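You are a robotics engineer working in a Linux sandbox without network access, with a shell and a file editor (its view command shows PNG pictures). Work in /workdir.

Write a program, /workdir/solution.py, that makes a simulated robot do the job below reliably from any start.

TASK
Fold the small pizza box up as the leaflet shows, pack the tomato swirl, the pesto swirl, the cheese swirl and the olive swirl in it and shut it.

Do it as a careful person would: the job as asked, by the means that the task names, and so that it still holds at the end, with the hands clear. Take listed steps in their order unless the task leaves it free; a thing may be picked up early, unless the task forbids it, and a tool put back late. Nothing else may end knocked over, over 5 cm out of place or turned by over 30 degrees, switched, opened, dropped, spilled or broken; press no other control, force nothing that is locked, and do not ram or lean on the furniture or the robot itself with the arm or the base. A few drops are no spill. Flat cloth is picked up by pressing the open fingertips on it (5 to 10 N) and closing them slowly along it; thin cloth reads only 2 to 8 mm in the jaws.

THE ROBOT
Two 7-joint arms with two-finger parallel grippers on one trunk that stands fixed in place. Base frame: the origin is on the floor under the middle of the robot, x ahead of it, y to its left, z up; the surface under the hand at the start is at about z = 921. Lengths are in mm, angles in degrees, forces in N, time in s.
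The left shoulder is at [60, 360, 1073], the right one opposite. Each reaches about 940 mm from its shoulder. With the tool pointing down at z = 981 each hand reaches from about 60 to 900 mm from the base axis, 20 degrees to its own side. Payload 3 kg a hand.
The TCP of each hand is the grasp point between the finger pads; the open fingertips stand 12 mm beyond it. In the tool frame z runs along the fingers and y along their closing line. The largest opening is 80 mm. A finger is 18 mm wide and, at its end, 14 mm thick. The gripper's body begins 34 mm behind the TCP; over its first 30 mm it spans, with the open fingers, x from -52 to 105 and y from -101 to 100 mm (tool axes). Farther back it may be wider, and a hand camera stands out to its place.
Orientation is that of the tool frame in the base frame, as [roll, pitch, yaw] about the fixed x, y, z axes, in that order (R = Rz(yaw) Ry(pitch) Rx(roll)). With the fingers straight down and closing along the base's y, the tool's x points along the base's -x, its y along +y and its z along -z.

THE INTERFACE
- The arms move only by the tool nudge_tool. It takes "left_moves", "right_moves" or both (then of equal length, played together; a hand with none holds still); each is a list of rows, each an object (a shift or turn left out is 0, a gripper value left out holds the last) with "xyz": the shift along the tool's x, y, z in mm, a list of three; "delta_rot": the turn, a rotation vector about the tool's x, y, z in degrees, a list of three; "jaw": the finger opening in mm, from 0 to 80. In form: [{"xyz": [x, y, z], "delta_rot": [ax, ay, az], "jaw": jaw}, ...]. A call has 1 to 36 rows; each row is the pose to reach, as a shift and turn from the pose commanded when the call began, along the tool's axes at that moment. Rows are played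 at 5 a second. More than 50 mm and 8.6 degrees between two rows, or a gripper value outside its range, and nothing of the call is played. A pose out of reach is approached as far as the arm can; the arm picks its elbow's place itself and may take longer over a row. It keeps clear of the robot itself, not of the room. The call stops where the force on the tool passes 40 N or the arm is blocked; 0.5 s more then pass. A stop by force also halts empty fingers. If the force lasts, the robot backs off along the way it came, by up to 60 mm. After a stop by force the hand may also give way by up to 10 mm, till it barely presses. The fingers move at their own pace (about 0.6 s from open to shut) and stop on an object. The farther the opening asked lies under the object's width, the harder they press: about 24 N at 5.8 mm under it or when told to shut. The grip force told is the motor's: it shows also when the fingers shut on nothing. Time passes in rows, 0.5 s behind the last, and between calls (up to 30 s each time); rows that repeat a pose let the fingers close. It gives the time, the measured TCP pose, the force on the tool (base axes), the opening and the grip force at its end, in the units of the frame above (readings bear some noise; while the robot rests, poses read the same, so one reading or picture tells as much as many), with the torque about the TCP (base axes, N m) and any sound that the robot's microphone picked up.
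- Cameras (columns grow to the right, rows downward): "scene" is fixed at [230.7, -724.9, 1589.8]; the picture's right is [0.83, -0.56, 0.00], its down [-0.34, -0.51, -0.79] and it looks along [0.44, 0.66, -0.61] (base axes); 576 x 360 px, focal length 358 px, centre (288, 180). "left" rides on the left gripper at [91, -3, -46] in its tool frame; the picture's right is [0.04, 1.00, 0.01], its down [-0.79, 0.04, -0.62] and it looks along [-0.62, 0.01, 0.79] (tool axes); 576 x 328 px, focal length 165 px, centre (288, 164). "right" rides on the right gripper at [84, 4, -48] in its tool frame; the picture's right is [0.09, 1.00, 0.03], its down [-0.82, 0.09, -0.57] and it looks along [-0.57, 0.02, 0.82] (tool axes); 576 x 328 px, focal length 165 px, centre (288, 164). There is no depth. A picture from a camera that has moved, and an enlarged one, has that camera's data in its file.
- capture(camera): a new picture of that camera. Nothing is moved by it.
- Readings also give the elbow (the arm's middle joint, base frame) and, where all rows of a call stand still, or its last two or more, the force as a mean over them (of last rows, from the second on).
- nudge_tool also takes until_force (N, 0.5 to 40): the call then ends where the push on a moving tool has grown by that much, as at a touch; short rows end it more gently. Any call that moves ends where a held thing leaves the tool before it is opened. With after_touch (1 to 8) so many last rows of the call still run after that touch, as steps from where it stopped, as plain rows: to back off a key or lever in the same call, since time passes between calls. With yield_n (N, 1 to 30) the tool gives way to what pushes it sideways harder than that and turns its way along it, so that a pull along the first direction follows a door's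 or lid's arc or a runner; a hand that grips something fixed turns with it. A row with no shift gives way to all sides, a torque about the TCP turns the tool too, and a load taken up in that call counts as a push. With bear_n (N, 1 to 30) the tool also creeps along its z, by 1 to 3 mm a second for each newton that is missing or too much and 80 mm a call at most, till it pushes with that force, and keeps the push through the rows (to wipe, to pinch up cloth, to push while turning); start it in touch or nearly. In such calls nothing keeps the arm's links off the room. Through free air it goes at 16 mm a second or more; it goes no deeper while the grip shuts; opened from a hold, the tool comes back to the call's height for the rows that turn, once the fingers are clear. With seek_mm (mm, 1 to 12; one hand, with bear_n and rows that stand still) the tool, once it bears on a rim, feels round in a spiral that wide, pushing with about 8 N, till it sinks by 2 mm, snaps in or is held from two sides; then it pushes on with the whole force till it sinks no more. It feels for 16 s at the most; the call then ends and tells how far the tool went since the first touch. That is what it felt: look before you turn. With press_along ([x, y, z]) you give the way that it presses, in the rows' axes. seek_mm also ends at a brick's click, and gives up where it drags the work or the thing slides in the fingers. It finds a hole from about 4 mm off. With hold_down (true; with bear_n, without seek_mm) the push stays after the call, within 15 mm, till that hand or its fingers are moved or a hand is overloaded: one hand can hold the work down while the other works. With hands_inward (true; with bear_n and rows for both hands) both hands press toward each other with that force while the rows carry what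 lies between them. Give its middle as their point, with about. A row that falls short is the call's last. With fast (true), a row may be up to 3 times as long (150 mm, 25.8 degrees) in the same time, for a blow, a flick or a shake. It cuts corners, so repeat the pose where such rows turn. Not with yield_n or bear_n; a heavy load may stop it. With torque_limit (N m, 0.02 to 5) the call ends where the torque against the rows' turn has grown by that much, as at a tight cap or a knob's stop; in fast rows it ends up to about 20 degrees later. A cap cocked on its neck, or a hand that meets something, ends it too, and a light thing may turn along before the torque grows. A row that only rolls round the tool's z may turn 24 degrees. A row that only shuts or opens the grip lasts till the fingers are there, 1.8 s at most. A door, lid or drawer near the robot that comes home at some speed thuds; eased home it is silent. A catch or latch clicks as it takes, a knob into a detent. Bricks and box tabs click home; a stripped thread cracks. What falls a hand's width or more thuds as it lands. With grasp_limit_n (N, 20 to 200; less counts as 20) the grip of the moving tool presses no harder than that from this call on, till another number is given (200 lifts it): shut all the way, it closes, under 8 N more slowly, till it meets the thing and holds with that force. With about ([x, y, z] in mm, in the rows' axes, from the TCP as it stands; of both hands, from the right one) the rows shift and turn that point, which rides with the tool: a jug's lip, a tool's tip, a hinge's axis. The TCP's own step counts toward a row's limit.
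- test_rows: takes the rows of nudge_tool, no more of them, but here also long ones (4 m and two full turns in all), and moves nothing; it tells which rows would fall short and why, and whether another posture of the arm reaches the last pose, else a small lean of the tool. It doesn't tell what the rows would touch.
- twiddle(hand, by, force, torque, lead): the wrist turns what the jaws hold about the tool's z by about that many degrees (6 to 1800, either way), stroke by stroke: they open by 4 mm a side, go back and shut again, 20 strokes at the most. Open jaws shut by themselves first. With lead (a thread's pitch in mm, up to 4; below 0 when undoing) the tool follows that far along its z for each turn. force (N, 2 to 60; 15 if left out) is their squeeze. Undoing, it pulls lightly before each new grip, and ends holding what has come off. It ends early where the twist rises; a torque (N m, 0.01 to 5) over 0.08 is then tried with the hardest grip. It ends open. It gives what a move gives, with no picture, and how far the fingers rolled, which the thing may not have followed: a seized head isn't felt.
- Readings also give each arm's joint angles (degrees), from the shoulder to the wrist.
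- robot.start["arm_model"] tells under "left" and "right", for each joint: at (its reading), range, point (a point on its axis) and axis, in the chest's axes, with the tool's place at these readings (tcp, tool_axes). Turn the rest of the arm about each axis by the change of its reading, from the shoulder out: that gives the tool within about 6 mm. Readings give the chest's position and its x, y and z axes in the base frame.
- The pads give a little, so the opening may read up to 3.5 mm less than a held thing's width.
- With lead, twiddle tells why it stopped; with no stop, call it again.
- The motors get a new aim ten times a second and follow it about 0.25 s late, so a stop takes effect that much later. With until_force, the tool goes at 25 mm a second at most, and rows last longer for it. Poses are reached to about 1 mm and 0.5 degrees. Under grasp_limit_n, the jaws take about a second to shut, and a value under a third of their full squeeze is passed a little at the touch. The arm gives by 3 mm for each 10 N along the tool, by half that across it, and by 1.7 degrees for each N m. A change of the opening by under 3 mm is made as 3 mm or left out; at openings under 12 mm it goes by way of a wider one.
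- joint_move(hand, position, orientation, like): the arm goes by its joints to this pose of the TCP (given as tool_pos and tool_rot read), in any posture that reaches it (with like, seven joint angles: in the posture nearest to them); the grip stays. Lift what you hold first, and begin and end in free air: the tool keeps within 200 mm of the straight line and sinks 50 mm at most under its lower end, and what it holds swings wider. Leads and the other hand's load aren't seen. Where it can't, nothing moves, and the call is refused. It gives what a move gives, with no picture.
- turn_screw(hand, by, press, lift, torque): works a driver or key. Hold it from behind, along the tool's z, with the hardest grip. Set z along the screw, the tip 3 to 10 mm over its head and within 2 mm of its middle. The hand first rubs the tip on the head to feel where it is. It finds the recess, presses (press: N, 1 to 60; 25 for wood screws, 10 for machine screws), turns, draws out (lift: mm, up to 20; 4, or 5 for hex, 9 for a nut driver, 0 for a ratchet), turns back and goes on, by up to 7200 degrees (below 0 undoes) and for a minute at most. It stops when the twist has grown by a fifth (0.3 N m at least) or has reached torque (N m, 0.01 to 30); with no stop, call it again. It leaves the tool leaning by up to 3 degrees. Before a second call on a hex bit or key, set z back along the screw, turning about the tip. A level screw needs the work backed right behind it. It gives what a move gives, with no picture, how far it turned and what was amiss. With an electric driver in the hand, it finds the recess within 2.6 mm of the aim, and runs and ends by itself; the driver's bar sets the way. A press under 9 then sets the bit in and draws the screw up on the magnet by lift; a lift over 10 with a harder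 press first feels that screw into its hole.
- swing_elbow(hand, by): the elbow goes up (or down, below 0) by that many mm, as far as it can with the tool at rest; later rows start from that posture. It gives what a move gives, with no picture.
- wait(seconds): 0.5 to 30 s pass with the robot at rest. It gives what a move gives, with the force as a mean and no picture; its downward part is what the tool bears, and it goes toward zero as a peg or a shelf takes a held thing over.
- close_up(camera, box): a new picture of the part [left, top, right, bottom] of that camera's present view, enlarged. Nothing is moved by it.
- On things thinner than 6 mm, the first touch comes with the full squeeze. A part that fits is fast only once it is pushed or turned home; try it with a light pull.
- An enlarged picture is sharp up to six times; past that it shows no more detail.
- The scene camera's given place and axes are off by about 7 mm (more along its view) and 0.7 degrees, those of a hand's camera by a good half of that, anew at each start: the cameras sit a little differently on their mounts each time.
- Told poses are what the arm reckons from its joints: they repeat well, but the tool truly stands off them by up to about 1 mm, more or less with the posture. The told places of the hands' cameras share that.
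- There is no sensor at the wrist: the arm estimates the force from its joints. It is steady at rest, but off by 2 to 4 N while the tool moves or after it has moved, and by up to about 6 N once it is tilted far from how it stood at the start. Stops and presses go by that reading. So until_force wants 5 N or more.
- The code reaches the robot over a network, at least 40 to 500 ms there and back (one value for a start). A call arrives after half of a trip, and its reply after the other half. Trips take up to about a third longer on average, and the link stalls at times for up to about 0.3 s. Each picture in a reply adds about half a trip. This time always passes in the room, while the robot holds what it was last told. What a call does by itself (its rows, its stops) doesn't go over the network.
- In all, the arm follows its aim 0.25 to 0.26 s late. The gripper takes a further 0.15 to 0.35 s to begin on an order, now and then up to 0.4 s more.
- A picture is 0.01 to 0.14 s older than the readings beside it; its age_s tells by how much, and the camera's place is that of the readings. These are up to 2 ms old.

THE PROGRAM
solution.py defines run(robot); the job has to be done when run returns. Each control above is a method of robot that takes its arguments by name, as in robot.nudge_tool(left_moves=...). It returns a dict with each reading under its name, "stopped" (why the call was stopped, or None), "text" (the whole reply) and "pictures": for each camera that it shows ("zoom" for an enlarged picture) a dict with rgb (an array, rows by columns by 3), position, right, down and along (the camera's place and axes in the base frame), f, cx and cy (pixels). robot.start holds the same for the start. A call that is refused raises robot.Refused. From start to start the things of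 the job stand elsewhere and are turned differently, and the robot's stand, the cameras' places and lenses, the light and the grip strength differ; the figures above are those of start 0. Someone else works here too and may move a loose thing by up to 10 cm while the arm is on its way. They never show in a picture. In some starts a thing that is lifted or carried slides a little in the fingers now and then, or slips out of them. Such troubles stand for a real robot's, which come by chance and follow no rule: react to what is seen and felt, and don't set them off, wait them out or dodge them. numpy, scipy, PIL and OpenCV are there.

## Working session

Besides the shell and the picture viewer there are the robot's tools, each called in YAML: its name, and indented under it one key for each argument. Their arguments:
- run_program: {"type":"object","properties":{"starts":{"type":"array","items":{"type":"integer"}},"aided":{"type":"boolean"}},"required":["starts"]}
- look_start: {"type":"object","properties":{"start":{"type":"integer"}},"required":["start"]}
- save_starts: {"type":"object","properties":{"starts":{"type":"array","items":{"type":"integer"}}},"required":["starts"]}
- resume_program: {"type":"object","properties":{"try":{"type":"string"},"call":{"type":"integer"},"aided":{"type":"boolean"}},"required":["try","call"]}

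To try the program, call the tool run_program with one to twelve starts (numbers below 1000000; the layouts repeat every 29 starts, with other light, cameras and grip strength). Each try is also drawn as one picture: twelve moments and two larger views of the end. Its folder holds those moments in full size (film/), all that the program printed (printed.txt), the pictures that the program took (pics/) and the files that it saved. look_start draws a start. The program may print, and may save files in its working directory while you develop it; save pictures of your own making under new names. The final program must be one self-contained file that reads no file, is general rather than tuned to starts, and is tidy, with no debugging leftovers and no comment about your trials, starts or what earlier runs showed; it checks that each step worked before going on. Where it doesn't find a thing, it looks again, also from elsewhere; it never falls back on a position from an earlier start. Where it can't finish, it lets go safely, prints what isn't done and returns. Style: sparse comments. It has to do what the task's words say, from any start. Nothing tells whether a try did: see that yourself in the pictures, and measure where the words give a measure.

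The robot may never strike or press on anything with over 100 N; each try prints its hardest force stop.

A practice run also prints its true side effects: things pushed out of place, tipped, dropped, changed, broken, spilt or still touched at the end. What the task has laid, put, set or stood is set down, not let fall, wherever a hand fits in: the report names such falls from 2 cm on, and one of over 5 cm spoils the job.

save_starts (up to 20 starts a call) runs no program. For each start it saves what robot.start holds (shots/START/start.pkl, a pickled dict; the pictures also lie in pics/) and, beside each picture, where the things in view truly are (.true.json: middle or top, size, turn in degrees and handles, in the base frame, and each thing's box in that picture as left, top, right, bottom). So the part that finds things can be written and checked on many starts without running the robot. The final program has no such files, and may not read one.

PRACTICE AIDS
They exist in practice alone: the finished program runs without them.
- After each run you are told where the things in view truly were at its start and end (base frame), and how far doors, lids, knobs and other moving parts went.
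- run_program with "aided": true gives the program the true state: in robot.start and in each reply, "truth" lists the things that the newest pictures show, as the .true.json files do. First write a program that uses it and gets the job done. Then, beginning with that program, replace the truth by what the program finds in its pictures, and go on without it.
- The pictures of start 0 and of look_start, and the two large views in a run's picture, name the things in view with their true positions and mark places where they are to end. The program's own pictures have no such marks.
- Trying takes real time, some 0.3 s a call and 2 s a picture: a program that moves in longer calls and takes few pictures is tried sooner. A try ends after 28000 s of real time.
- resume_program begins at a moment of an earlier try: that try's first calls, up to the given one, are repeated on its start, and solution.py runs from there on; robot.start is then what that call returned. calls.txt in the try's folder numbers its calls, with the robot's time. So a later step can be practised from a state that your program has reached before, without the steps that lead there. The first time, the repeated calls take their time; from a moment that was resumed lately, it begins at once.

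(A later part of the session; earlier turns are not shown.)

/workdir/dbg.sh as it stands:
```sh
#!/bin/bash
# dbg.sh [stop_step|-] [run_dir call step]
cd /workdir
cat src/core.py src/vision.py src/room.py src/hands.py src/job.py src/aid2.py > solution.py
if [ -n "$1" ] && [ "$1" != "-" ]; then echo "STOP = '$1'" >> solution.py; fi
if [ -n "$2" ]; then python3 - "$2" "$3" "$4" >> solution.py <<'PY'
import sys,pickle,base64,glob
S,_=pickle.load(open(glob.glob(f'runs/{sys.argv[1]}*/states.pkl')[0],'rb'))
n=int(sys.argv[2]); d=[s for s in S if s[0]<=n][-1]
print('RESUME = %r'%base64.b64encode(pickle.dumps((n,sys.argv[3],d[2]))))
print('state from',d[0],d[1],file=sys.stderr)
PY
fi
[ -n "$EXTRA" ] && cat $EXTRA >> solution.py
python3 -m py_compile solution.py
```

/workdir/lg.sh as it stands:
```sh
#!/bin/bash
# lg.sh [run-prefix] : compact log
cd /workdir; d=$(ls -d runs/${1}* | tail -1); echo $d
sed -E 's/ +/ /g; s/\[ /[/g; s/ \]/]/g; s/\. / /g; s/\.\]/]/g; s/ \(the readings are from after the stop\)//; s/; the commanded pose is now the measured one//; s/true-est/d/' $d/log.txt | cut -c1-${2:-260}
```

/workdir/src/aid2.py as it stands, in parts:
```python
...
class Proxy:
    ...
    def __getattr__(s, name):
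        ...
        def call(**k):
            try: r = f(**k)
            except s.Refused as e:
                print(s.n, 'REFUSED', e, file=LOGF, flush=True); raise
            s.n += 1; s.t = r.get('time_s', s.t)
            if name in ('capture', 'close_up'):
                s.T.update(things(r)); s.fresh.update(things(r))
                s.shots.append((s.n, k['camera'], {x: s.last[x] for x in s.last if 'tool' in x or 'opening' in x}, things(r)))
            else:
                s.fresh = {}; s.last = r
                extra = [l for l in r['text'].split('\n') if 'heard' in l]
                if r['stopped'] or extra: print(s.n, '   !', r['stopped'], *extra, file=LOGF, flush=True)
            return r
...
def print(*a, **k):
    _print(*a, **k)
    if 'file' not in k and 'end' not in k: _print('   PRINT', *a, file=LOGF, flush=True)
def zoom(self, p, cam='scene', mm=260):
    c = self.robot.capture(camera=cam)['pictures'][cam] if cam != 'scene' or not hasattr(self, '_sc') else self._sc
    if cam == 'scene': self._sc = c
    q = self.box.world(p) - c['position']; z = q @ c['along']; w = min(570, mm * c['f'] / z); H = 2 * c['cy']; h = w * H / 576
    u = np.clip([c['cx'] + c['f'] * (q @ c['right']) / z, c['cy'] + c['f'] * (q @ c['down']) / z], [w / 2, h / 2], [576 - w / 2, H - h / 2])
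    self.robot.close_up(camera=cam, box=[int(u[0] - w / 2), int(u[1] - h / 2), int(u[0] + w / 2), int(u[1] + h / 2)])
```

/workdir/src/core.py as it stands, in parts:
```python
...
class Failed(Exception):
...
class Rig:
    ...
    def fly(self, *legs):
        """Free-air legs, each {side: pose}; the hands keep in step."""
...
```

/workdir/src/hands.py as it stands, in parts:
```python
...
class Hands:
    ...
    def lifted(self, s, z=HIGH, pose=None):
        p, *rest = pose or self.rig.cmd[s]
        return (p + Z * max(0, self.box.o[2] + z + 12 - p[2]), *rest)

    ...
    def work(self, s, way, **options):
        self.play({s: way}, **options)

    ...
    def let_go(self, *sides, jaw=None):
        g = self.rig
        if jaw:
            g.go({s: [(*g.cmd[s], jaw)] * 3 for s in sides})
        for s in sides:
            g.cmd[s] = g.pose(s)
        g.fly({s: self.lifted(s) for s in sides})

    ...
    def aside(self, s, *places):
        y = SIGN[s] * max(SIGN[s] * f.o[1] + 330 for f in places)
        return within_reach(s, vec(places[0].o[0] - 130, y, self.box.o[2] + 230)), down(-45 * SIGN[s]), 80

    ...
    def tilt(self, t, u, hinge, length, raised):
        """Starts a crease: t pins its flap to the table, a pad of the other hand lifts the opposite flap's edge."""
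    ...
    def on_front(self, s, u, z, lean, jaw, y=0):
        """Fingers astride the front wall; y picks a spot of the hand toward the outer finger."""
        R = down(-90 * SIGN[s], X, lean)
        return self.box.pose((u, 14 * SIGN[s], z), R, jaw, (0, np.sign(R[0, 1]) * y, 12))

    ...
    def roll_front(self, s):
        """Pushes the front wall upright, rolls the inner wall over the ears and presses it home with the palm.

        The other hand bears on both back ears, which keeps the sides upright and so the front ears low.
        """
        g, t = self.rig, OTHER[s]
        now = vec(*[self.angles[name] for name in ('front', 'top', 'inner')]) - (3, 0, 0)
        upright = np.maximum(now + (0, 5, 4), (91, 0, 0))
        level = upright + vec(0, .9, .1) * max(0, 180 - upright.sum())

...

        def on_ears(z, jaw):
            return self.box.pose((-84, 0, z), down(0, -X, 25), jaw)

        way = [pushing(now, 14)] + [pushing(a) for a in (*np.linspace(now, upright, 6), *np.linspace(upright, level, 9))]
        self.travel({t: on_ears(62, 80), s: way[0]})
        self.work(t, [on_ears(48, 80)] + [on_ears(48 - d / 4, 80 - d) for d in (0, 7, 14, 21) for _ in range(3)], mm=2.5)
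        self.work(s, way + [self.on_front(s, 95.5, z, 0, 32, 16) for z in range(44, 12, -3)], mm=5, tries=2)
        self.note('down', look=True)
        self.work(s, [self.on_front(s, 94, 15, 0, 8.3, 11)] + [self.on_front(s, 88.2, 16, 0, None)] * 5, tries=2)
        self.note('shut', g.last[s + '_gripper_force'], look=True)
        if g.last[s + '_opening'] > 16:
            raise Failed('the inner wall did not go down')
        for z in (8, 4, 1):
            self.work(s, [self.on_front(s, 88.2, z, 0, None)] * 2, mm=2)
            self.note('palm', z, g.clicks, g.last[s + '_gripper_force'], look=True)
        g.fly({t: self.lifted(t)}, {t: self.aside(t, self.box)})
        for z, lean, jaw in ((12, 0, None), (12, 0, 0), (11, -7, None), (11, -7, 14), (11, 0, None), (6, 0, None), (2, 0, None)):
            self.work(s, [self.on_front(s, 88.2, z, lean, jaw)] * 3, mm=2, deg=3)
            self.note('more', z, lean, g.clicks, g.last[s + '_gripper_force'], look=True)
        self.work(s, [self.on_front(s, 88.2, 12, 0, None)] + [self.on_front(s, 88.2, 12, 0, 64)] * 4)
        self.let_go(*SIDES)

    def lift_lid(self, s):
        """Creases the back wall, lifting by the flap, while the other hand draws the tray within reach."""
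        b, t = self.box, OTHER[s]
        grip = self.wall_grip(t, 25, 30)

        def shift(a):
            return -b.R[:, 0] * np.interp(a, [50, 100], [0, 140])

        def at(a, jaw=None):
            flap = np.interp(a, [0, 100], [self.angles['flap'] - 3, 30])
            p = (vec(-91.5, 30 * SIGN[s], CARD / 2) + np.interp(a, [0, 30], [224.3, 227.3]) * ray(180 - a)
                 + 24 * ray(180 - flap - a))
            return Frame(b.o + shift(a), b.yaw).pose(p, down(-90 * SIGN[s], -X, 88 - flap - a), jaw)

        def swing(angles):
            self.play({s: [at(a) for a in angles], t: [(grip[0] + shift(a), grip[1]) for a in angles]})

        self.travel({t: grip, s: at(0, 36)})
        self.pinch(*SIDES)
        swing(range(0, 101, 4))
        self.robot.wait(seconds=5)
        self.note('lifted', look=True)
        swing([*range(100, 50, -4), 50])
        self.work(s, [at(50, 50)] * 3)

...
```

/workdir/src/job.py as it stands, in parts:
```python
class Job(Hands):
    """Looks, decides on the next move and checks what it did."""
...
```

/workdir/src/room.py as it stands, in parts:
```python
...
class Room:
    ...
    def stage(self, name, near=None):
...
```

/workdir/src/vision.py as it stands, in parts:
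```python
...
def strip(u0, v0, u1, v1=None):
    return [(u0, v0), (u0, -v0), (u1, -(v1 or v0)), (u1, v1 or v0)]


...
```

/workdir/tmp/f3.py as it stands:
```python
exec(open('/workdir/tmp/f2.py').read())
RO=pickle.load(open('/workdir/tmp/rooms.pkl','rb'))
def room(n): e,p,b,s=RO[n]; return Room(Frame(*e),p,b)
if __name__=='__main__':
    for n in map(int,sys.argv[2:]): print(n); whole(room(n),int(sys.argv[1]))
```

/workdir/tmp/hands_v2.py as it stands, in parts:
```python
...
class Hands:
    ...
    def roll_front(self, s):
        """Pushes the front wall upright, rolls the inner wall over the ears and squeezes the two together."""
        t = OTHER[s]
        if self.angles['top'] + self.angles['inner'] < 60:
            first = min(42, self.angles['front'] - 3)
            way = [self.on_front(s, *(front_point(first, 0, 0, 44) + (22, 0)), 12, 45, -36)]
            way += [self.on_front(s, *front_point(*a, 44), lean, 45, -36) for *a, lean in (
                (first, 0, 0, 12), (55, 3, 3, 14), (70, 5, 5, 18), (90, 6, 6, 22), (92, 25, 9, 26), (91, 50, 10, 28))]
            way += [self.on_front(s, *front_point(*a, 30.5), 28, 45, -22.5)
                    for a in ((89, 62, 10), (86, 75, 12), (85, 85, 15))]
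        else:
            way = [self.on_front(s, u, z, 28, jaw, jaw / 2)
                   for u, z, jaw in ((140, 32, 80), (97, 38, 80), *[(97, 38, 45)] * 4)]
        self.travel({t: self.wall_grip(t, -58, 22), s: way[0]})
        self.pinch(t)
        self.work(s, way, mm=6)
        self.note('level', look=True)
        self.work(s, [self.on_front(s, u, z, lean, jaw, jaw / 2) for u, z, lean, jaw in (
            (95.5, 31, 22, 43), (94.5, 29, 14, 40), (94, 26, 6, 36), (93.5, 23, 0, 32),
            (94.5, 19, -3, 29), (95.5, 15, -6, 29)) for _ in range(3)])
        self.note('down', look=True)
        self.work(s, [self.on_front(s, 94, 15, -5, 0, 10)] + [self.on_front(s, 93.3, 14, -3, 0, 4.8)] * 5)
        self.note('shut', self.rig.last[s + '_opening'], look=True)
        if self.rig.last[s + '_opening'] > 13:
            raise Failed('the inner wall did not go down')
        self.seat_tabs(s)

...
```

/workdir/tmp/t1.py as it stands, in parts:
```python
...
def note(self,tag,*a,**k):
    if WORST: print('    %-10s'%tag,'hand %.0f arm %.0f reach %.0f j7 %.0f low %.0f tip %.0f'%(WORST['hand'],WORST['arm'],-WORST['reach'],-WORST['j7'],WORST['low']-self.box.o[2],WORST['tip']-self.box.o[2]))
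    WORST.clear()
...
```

resume_program:
  try: "056_start1"
  call: 227
  aided: true

```text
start 1: the program ran to its end; ended at 580 s after 34 calls; force stops 0; side effects: none; picture: runs/067_start1/film.png
truly, at the start (base frame, mm): small pizza box middle [556.0, -290.0, 927.0], turned -44.0 degrees; tomato swirl middle [664.0, 213.0, 951.0], turned -161.0 degrees; small pizza box inside top [557.0, -289.0, 929.0], turned -44.0 degrees; pesto swirl middle [732.0, 266.0, 951.0], turned 15.0 degrees; cheese swirl middle [648.0, 313.0, 951.0], turned 91.0 degrees; olive swirl middle [705.0, 378.0, 951.0], turned 15.0 degrees; small serving board middle [693.0, 294.0, 932.0], turned -153.0 degrees; small pizza box back wall middle [638.0, -206.0, 927.0], turned to -0.0 degrees (shut 90.0, open 0.0); small pizza box right side middle [636.0, -369.0, 927.0], turned to 0.0 degrees (shut 90.0, open 0.0); small pizza box right back ear middle [717.0, -285.0, 927.0], turned to 0.0 degrees (shut 90.0, open 0.0); small pizza box left side middle [475.0, -212.0, 927.0], turned to 0.0 degrees (shut 90.0, open 0.0); small pizza box left back ear middle [557.0, -129.0, 927.0], turned to 0.0 degrees (shut 90.0, open 0.0); small pizza box front wall middle [474.0, -374.0, 927.0], turned to -0.0 degrees (shut 90.0, open 0.0); small pizza box right front ear middle [554.0, -453.0, 927.0], turned to -0.0 degrees (shut 90.0, open 0.0); small pizza box lid middle [716.0, -126.0, 927.0], turned to 0.0 degrees (shut 90.0, open 0.0); pop-up socket tower middle [637.0, -544.0, 990.0], slid to 160.0 (shut 0.0, open -6.0)
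truly, at the end (base frame, mm): small pizza box middle [462.0, -52.0, 927.0], turned 54.0 degrees; tomato swirl middle [664.0, 213.0, 951.0], turned -161.0 degrees; small pizza box inside top [460.0, -51.0, 929.0], turned 54.0 degrees; pesto swirl middle [732.0, 266.0, 951.0], turned 15.0 degrees; cheese swirl middle [648.0, 313.0, 951.0], turned 91.0 degrees; olive swirl middle [705.0, 378.0, 951.0], turned 15.0 degrees; small pizza box right side middle [512.0, 18.0, 953.0], turned to 90.8 degrees (shut 90.0, open 0.0); small pizza box left side middle [411.0, -123.0, 953.0], turned to 90.4 degrees (shut 90.0, open 0.0); small pizza box right back ear middle [427.0, 44.0, 952.0], turned to 97.7 degrees (shut 90.0, open 0.0); small pizza box left back ear middle [358.0, -50.0, 953.0], turned to 95.2 degrees (shut 90.0, open 0.0); small pizza box wall top middle [534.0, -104.0, 979.0], turned to 81.0 degrees (shut 90.0, open 0.0); small pizza box inner wall middle [531.0, -102.0, 954.0], turned to 98.1 degrees (shut 90.0, open 0.0); small pizza box front wall middle [536.0, -106.0, 953.0], turned to 89.5 degrees (shut 90.0, open 0.0); small pizza box back wall middle [366.0, 16.0, 927.0], turned to -0.0 degrees (shut 90.0, open 0.0); small pizza box right lid wing middle [332.0, 166.0, 927.0], turned to 0.1 degrees (shut 90.0, open 0.0); small pizza box left lid wing middle [213.0, 0.0, 927.0], turned to 0.1 degrees (shut 90.0, open 0.0)
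truly, parts that move: small pizza box back wall turns from 90 (shut) to 0 (open) degrees: -0 at the start, -0.1 to 1 on the way, -0 at the end; small pizza box right side turns from 90 (shut) to 0 (open) degrees: 0 at the start, 0 to 92 on the way, 90.8 at the end; small pizza box right back ear turns from 90 (shut) to 0 (open) degrees: 0 at the start, 0 to 101.5 on the way, 97.7 at the end; small pizza box left side turns from 90 (shut) to 0 (open) degrees: 0 at the start, 0 to 91.7 on the way, 90.4 at the end; small pizza box left back ear turns from 90 (shut) to 0 (open) degrees: 0 at the start, 0 to 99.6 on the way, 95.2 at the end; small pizza box front wall turns from 90 (shut) to 0 (open) degrees: -0 at the start, -0 to 90.5 on the way, 89.5 at the end; small pizza box right front ear turns from 90 (shut) to 0 (open) degrees: -0 at the start, -0 to 90.1 on the way, 89.6 at the end; small pizza box lid turns from 90 (shut) to 0 (open) degrees: 0 at the start, 0 to 0 on the way, -0 at the end
```

```bash
cd /workdir && ./lg.sh
```

```text
runs/067_start1
227 526 >> roll_front right front
233 548 down | l [-84 -0.2 46.3] F [-1 0 9] j59.2 | r [78.9 -13.8 15.9] F [-0 1 6] j32.8 | d [-1.1 -1.2 -0.2] 0.1 front 90 top 98 inner 52 ls 92 lfe 90 lbe 101 rs 92 rfe 90 rbe 100
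235 551 shut 13.8 | l [-83.7 -0.1 46.8] F [0 1 10] j59.2 | r [88.5 -14 17] F [1 1 5] j10.0 | d [0.2 -1.3 -0.2] 0.2 front 90 top 70 inner 109 ls 92 lfe 90 lbe 99 rs 92 rfe 90 rbe 97
237 552 palm 8.0 0.0 13.3 | l [-84.1 -0.1 46.8] F [-0 1 10] j59.2 | r [88.3 -13.7 16] F [2 -2 20] j10.0 | d [0.4 -1.1 -0.2] 0.3 front 90 top 69 inner 109 ls 92 lfe 90 lbe 98 rs 92 rfe 90 rbe 97
239 554 palm 4.0 0.0 27.1 | l [-84 -0.2 46.9] F [1 -0 10] j59.6 | r [88.1 -13.8 9.6] F [2 1 15] j9.2 | d [-0.6 -1.1 -0.2] 0.4 front 90 top 70 inner 110 ls 92 lfe 90 lbe 99 rs 92 rfe 90 rbe 98
241 556 palm 1.0 0.0 7.7 | l [-84.1 -0.2 46.9] F [1 -0 9] j59.4 | r [88.1 -13.6 9.5] F [0 -2 23] j9.2 | d [-0.6 -1.1 -0.2] 0.4 front 90 top 70 inner 110 ls 92 lfe 90 lbe 99 rs 92 rfe 90 rbe 98
244 562 more 12.0 0.0 0.0 7.0 | r [88.3 -14.6 11.7] F [2 1 0] j9.2 | d [-0.3 -2.3 0.8] 0.1 tilt 1 front 90 top 70 inner 110 ls 92 lfe 90 lbe 98 rs 92 rfe 90 rbe 95
246 563 more 12.0 0.0 0.0 38.8 | r [88.5 -14.6 12] F [2 -1 2] j9.0 | d [-0.3 -2.3 0.8] 0.1 front 90 top 70 inner 110 ls 92 lfe 90 lbe 98 rs 92 rfe 90 rbe 95
248 565 more 11.0 -7.0 0.0 38.9 | r [89.1 -13.7 12.5] F [4 1 6] j10.0 | d [-0.2 -1.3 -0.2] 0.2 tilt 1 front 90 top 73 inner 107 ls 92 lfe 90 lbe 98 rs 92 rfe 90 rbe 95
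250 566 more 11.0 -7.0 0.0 0.1 | r [88.2 -14.3 11.2] F [0 1 0] j14.0 | d [-0.8 -1.5 -0.2] 0.1 front 90 top 74 inner 105 ls 91 lfe 90 lbe 98 rs 91 rfe 90 rbe 95
252 568 more 11.0 0.0 0.0 0.0 | r [88.1 -14.4 11.4] F [2 3 3] j14.0 | d [-0.8 -1.5 -0.2] 0.1 front 90 top 74 inner 105 ls 91 lfe 90 lbe 98 rs 91 rfe 90 rbe 95
253 ! None heard: click, click
254 570 more 6.0 0.0 2.0 0.0 | r [88.1 -13.9 8.3] F [0 -2 8] j14.0 | d [-0.8 -1.5 -0.2] 0.1 front 90 top 81 inner 98 ls 91 lfe 90 lbe 98 rs 90 rfe 90 rbe 95
256 571 more 2.0 0.0 2.0 0.0 | r [88.1 -13.8 8.2] F [0 -3 16] j14.0 | d [-0.8 -1.5 -0.2] 0.1 front 90 top 81 inner 98 ls 91 lfe 90 lbe 98 rs 90 rfe 90 rbe 95
261 580 SEEN 0.82 [461.6 -52.3 926.2] -35.9 d [0.1 -0.1 -0.2] 0.3 *front 89/90 *top 30/81 *inner 100/98 *ls 91/91 *lfe 88/90 *rs 92/90 *rfe 88/90
```

```bash
cd /workdir
python3 - <<'E'
h=open('src/hands.py').read()
a=h.index("        self.note('down', look=True)\n        self.work(s, [self.on_front(s, 94, 15, 0, 8.3, 11)]"); b=h.index("    def lift_lid(")
h=h[:a]+'''        self.note('down', look=True)
        self.work(s, [self.on_front(s, 94, 14, 0, 0, 11)] + [self.on_front(s, 88.2, 16, 0, 0)] * 5, tries=2)
        self.note('shut', look=True)
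        if g.last[s + '_opening'] > 22:
            raise Failed('the inner wall did not go down')
        g.fly({t: self.lifted(t)}, {t: self.aside(t, self.box)})
        self.seat_tabs(s)

    def seat_tabs(self, s):
        """Leaning the pinch inward draws the tabs into their slots; the palm presses them home."""
        def at(z, lean, jaw):
            return self.on_front(s, 88.2, z, lean, jaw)

        for _ in range(4):
            self.work(s, [at(12, 0, 0)] * 4 + [at(10, -8, 0)] * 2 + [at(10, -8, 15)] * 4 + [at(12, 0, 15)]
                      + [at(4, 0, 15)] * 2, mm=2, deg=3, tries=2)
            self.note('seat', self.rig.clicks, look=True)
            if self.rig.clicks >= 2:
                self.work(s, [at(-4, 0, 15)] * 4, mm=1.5)
                self.note('home', self.rig.clicks, look=True)
                break
        self.work(s, [at(14, 0, 15)] + [at(14, 0, jaw) for jaw in (24, 40, 64) for _ in range(2)])
        self.let_go(s, jaw=64)

'''+h[b:]
h=h.replace('rolls the inner wall over the ears and presses it home with the palm.','rolls the inner wall over the ears and squeezes the two together.')
open('src/hands.py','w').write(h)
E
python3 tmp/f3.py 1 1 | grep roll; ./dbg.sh - 056_start1 227 fold_front
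```

```text
    roll_front front hand 35 arm -0 reach 552 j7 56 near 291 t 58state from 227 roll_front
```

resume_program:
  try: "056_start1"
  call: 227
  aided: true

```text
start 1: the program ran to its end; ended at 691 s after 73 calls; force stops 0; side effects: none; picture: runs/068_start1/film.png
truly, at the start (base frame, mm): small pizza box middle [556.0, -290.0, 927.0], turned -44.0 degrees; tomato swirl middle [664.0, 213.0, 951.0], turned -161.0 degrees; small pizza box inside top [557.0, -289.0, 929.0], turned -44.0 degrees; pesto swirl middle [732.0, 266.0, 951.0], turned 15.0 degrees; cheese swirl middle [648.0, 313.0, 951.0], turned 91.0 degrees; olive swirl middle [705.0, 378.0, 951.0], turned 15.0 degrees; small serving board middle [693.0, 294.0, 932.0], turned -153.0 degrees; small pizza box back wall middle [638.0, -206.0, 927.0], turned to -0.0 degrees (shut 90.0, open 0.0); small pizza box right side middle [636.0, -369.0, 927.0], turned to 0.0 degrees (shut 90.0, open 0.0); small pizza box right back ear middle [717.0, -285.0, 927.0], turned to 0.0 degrees (shut 90.0, open 0.0); small pizza box left side middle [475.0, -212.0, 927.0], turned to 0.0 degrees (shut 90.0, open 0.0); small pizza box left back ear middle [557.0, -129.0, 927.0], turned to 0.0 degrees (shut 90.0, open 0.0); small pizza box front wall middle [474.0, -374.0, 927.0], turned to -0.0 degrees (shut 90.0, open 0.0); small pizza box right front ear middle [554.0, -453.0, 927.0], turned to -0.0 degrees (shut 90.0, open 0.0); small pizza box lid middle [716.0, -126.0, 927.0], turned to 0.0 degrees (shut 90.0, open 0.0); pop-up socket tower middle [637.0, -544.0, 990.0], slid to 160.0 (shut 0.0, open -6.0)
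truly, at the end (base frame, mm): small pizza box middle [563.0, -118.0, 927.0], turned 45.0 degrees; tomato swirl middle [664.0, 213.0, 951.0], turned -161.0 degrees; small pizza box inside top [562.0, -117.0, 929.0], turned 45.0 degrees; pesto swirl middle [732.0, 266.0, 951.0], turned 15.0 degrees; cheese swirl middle [648.0, 313.0, 951.0], turned 91.0 degrees; olive swirl middle [705.0, 378.0, 951.0], turned 15.0 degrees; small pizza box right lid wing middle [470.0, 118.0, 929.0], turned to 4.9 degrees (shut 90.0, open 0.0); small pizza box right back ear middle [544.0, -18.0, 953.0], turned to 97.5 degrees (shut 90.0, open 0.0); small pizza box left lid wing middle [326.0, -27.0, 928.0], turned to 1.1 degrees (shut 90.0, open 0.0); small pizza box left back ear middle [462.0, -99.0, 952.0], turned to 95.1 degrees (shut 90.0, open 0.0); small pizza box lid middle [400.0, 43.0, 927.0], turned to 0.0 degrees (shut 90.0, open 0.0); small pizza box back wall middle [480.0, -36.0, 927.0], turned to -0.0 degrees (shut 90.0, open 0.0); small pizza box right side middle [624.0, -57.0, 953.0], turned to 90.4 degrees (shut 90.0, open 0.0); small pizza box lid flap middle [324.0, 119.0, 927.0], turned to 0.1 degrees (shut 90.0, open 0.0); small pizza box left side middle [503.0, -180.0, 953.0], turned to 90.6 degrees (shut 90.0, open 0.0); small pizza box wall top middle [626.0, -181.0, 978.0], turned to 91.1 degrees (shut 90.0, open 0.0)
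truly, parts that move: small pizza box back wall turns from 90 (shut) to 0 (open) degrees: -0 at the start, -1.1 to 0.4 on the way, -0 at the end; small pizza box right side turns from 90 (shut) to 0 (open) degrees: 0 at the start, 0 to 92 on the way, 90.4 at the end; small pizza box right back ear turns from 90 (shut) to 0 (open) degrees: 0 at the start, 0 to 103.7 on the way, 97.5 at the end; small pizza box left side turns from 90 (shut) to 0 (open) degrees: 0 at the start, 0 to 92 on the way, 90.6 at the end; small pizza box left back ear turns from 90 (shut) to 0 (open) degrees: 0 at the start, 0 to 101 on the way, 95.1 at the end; small pizza box front wall turns from 90 (shut) to 0 (open) degrees: -0 at the start, -0 to 90.5 on the way, 89.5 at the end; small pizza box right front ear turns from 90 (shut) to 0 (open) degrees: -0 at the start, -0 to 90 on the way, 89.6 at the end; small pizza box lid turns from 90 (shut) to 0 (open) degrees: 0 at the start, -0.3 to 0.9 on the way, 0 at the end
fold_front 227 526; fold_lid 246 570; A move failed: the right hand fell short of its pose
A move failed: the right hand fell short of its pose
A move failed: the right hand fell short of its pose
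A move failed: the right hand fell short of its pose
Stopped: the left wing will not come off the table. Not done: the wings and flap, packing the swirls, shutting the lid.
```

```bash
cd /workdir && ./lg.sh "" 230 | sed -E 's/ (ls|rs|lfe|rfe|lbe|rbe) [0-9]+//g' | head -70
```

```text
runs/068_start1
227 526 ==== fold_front
227 526 >> roll_front right front
233 548 down | l [-83.8 -0.4 46.7] F [-1 -0 9] j59.4 | r [79 -14.4 15.5] F [-0 1 6] j32.8 | d [-2.6 -1.1 -0.2] 0.1 front 90 top 98 inner 55
235 550 shut | l [-83.7 -0.5 46.9] F [0 1 10] j59.2 | r [87.7 -14 16.6] F [-1 -0 4] j9.2 | d [-0.7 -1 -0.2] 0.3 front 90 top 70 inner 110
237 ! None heard: click, click
238 558 seat 2.0 | r [88.2 -13.9 8.3] F [1 -5 11] j14.6 | d [-0.8 -0.2 -0.2] 0.1 front 90 top 80 inner 99
240 561 home 2.0 | r [88.8 -13.6 7.2] F [-0 -6 29] j14.6 | d [-0.8 -0.2 -0.2] 0.1 front 89 top 91 inner 88
246 570 SEEN 0.84 [462.3 -50.8 926.2] -35.8 d [0.4 -0.4 -0.2] 0.2 *front 89/89 *top 78/91 *inner 96/88 *ls 91/91 *lfe 88/90 *rs 93/91 *rfe 88/90
246 570 ==== fold_lid
246 570 >> carry left
255 589 SEEN 0.99 [559.9 -120.3 926.2] -44.8 d [0.7 0.5 -0.2] 0.2 top 78/91
255 589 >> tilt left -240 82 42 0 left wing
260 603 bite | l [-238.5 95.5 5.2] F [-2 6 19] j0.0 | r [-239.5 -97.2 16.8] F [3 -6 -0] j50.4
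 PRINT A move failed: the right hand fell short of its pose
262 605 failed | l [-238.5 95.9 5.9] F [-1 6 19] j0.0 | r [-239.3 -84.6 78] F [3 -8 4] j50.6 | d [2.1 8 -0.2] 0.3 tilt 19 lw 17 rw 5
266 615 SEEN 1.00 [561 -119.6 926.2] -44.8 d [0.7 0.7 -0.2] 0.0 top 78/91 *lw 1/1
266 615 >> tilt left -240 82 42 0 left wing
271 629 bite | l [-239 95 5.2] F [-1 4 20] j0.0 | r [-239.2 -97.2 18.6] F [4 -8 2] j50.4
 PRINT A move failed: the right hand fell short of its pose
273 631 failed | l [-238.8 95.3 5.6] F [-2 5 20] j0.0 | r [-238.9 -85 76.8] F [4 -9 4] j50.8 | d [1.6 8 -0.2] 0.1 tilt 19 lw 19 rw 4
277 639 SEEN 0.98 [561.3 -119.2 926.2] -44.9 d [0.6 0.4 -0.2] 0.1 top 78/91 *lw 2/3
277 639 >> tilt left -240 82 42 0 left wing
282 654 bite | l [-238.5 95.7 5.1] F [-2 2 22] j0.0 | r [-240.2 -97.1 17] F [2 -7 2] j50.4
 PRINT A move failed: the right hand fell short of its pose
284 655 failed | l [-238.4 96 5.5] F [-1 3 21] j0.0 | r [-240.1 -85.5 74.5] F [3 -7 3] j50.4 | d [1.9 7.7 -0.2] 0.3 tilt 19 lw 19 rw 3
288 664 SEEN 0.99 [561.6 -119 926.2] -44.9 d [0.4 0.7 -0.2] 0.5 top 78/91 *lw 2/4
288 664 >> tilt left -240 82 42 0 left wing
293 678 bite | l [-239.2 95.5 5.1] F [-3 4 17] j0.0 | r [-239.7 -96.8 17.9] F [4 -7 1] j50.6
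 PRINT A move failed: the right hand fell short of its pose
295 680 failed | l [-239.2 95.8 5.5] F [-4 4 18] j0.0 | r [-239.2 -84.4 76.8] F [3 -6 2] j50.4 | d [2 8.5 -0.2] 0.2 tilt 20 lw 19 rw 3
299 689 SEEN 0.99 [562.4 -118.6 926.2] -45.0 d [0.3 0.5 -0.2] 0.2 top 78/91 *lw 4/5
299 689 FAILED the left wing will not come off the table
 PRINT Stopped: the left wing will not come off the table Not done: the wings and flap, packing the swirls, shutting the lid.
```

```bash
cd /workdir
grep -n -E "^ *(259|260|261|262)\b" runs/068_start1/calls.txt | cut -c1-400; python3 - <<'E'
a=open('/workdir/src/aid2.py').read()
a=a.replace("extra = [l for l in r['text'].split('\\n') if 'heard' in l]","extra = [l for l in r['text'].split('\\n') if l.strip() and not l.startswith(('left_', 'right_', 'chest', 'time_s', 'stopped'))]")
open('/workdir/src/aid2.py','w').write(a)
E
cat > tmp/x4.py <<'E'

def run(robot):
    self = Job(robot)
    try: self.tilt('left', -240, 82.2, 42.3, 0)
    except Failed: print(self.rig.last['text']); zoom(self,(-240,0,150),mm=800)
E
EXTRA=tmp/x4.py ./dbg.sh - 068_start1 255 fold_lid
```

```text
259:259 599.0 s nudge_tool
260:260 603.2 s nudge_tool
261:261 605.0 s nudge_tool
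262:262 605.0 s capturestate from 255 tilt
```

resume_program:
  try: "068_start1"
  call: 255
  aided: true

```text
start 1: the program ran to its end; ended at 605 s after 8 calls; force stops 0; side effects: bake box right dust is still touched; bake box left dust is still touched; picture: runs/069_start1/film.png
truly, at the start (base frame, mm): small pizza box middle [556.0, -290.0, 927.0], turned -44.0 degrees; tomato swirl middle [664.0, 213.0, 951.0], turned -161.0 degrees; small pizza box inside top [557.0, -289.0, 929.0], turned -44.0 degrees; pesto swirl middle [732.0, 266.0, 951.0], turned 15.0 degrees; cheese swirl middle [648.0, 313.0, 951.0], turned 91.0 degrees; olive swirl middle [705.0, 378.0, 951.0], turned 15.0 degrees; small serving board middle [693.0, 294.0, 932.0], turned -153.0 degrees; small pizza box back wall middle [638.0, -206.0, 927.0], turned to -0.0 degrees (shut 90.0, open 0.0); small pizza box right side middle [636.0, -369.0, 927.0], turned to 0.0 degrees (shut 90.0, open 0.0); small pizza box right back ear middle [717.0, -285.0, 927.0], turned to 0.0 degrees (shut 90.0, open 0.0); small pizza box left side middle [475.0, -212.0, 927.0], turned to 0.0 degrees (shut 90.0, open 0.0); small pizza box left back ear middle [557.0, -129.0, 927.0], turned to 0.0 degrees (shut 90.0, open 0.0); small pizza box front wall middle [474.0, -374.0, 927.0], turned to -0.0 degrees (shut 90.0, open 0.0); small pizza box right front ear middle [554.0, -453.0, 927.0], turned to -0.0 degrees (shut 90.0, open 0.0); small pizza box lid middle [716.0, -126.0, 927.0], turned to 0.0 degrees (shut 90.0, open 0.0); pop-up socket tower middle [637.0, -544.0, 990.0], slid to 160.0 (shut 0.0, open -6.0)
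truly, at the end (base frame, mm): small pizza box middle [566.0, -116.0, 954.0], turned 45.0 degrees; tomato swirl middle [664.0, 213.0, 951.0], turned -161.0 degrees; small pizza box inside top [566.0, -115.0, 956.0], turned 45.0 degrees; pesto swirl middle [732.0, 266.0, 951.0], turned 15.0 degrees; cheese swirl middle [648.0, 313.0, 951.0], turned 91.0 degrees; olive swirl middle [705.0, 378.0, 951.0], turned 15.0 degrees; small pizza box right lid wing middle [469.0, 117.0, 928.0], turned to 17.7 degrees (shut 90.0, open 0.0); small pizza box left lid wing middle [333.0, -21.0, 988.0], turned to 5.3 degrees (shut 90.0, open 0.0); small pizza box lid middle [403.0, 45.0, 954.0], turned to -0.3 degrees (shut 90.0, open 0.0); small pizza box lid flap middle [326.0, 120.0, 953.0], turned to 0.1 degrees (shut 90.0, open 0.0); small pizza box back wall middle [483.0, -34.0, 954.0], turned to -0.1 degrees (shut 90.0, open 0.0); small pizza box right back ear middle [551.0, -12.0, 960.0], turned to 97.7 degrees (shut 90.0, open 0.0); small pizza box left back ear middle [473.0, -89.0, 997.0], turned to 95.2 degrees (shut 90.0, open 0.0); small pizza box right side middle [630.0, -52.0, 951.0], turned to 90.4 degrees (shut 90.0, open 0.0); small pizza box left side middle [515.0, -169.0, 1006.0], turned to 90.7 degrees (shut 90.0, open 0.0); small serving board middle [693.0, 294.0, 932.0], turned -153.0 degrees
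truly, parts that move: small pizza box back wall turns from 90 (shut) to 0 (open) degrees: -0 at the start, -0.7 to 0.4 on the way, -0.1 at the end; small pizza box right side turns from 90 (shut) to 0 (open) degrees: 0 at the start, 0 to 92 on the way, 90.4 at the end; small pizza box right back ear turns from 90 (shut) to 0 (open) degrees: 0 at the start, 0 to 103.7 on the way, 97.7 at the end; small pizza box left side turns from 90 (shut) to 0 (open) degrees: 0 at the start, 0 to 92 on the way, 90.7 at the end; small pizza box left back ear turns from 90 (shut) to 0 (open) degrees: 0 at the start, 0 to 101 on the way, 95.2 at the end; small pizza box front wall turns from 90 (shut) to 0 (open) degrees: -0 at the start, -0 to 90.5 on the way, 89.5 at the end; small pizza box right front ear turns from 90 (shut) to 0 (open) degrees: -0 at the start, -0 to 90 on the way, 89.6 at the end; small pizza box lid turns from 90 (shut) to 0 (open) degrees: 0 at the start, -0.3 to 0 on the way, -0.3 at the end
time_s: 604.9
left_tool_pos: [459.2, 117.6, 943.5]
left_tool_rot: [179.7, 13.7, 45.3]
left_force: [0.4, 3.7, 19.3]
left_moment: [-0.05, -0.16, -0.02]
left_opening: 0.0
left_gripper_force: 30.0
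left_joint angles: [11.2, -0.5, 16.6, 139.4, 18.5, 46.4, -120.3]
left_elbow: [130.0, 321.9, 1390.0]
right_tool_pos: [328.1, -14.1, 1013.7]
right_tool_rot: [168.6, 0.0, 135.4]
right_force: [-3.0, -9.3, 2.4]
right_moment: [-0.02, 0.65, 0.02]
right_opening: 50.6
right_gripper_force: 4.2
right_joint angles: [-23.0, -61.8, 70.0, 146.3, 65.4, 67.9, 51.7]
right_elbow: [-154.1, -185.0, 1247.1]
right hand out of reach, approached as far as the arm can: row 6 (row 6: the arm would meet the other arm; short by 12.0 mm and 0.0 degrees)
right joints allow a turn about the tool's z of: [70.0, 0.0]
chest position: [-0.4, -0.1, 1073.1]
chest axes: [[1.0, 0.0, 0.0004], [0.0, 1.0, 0.0002], [-0.0004, -0.0002, 1.0]]
stops so far: 3, the hardest at 43 N
```

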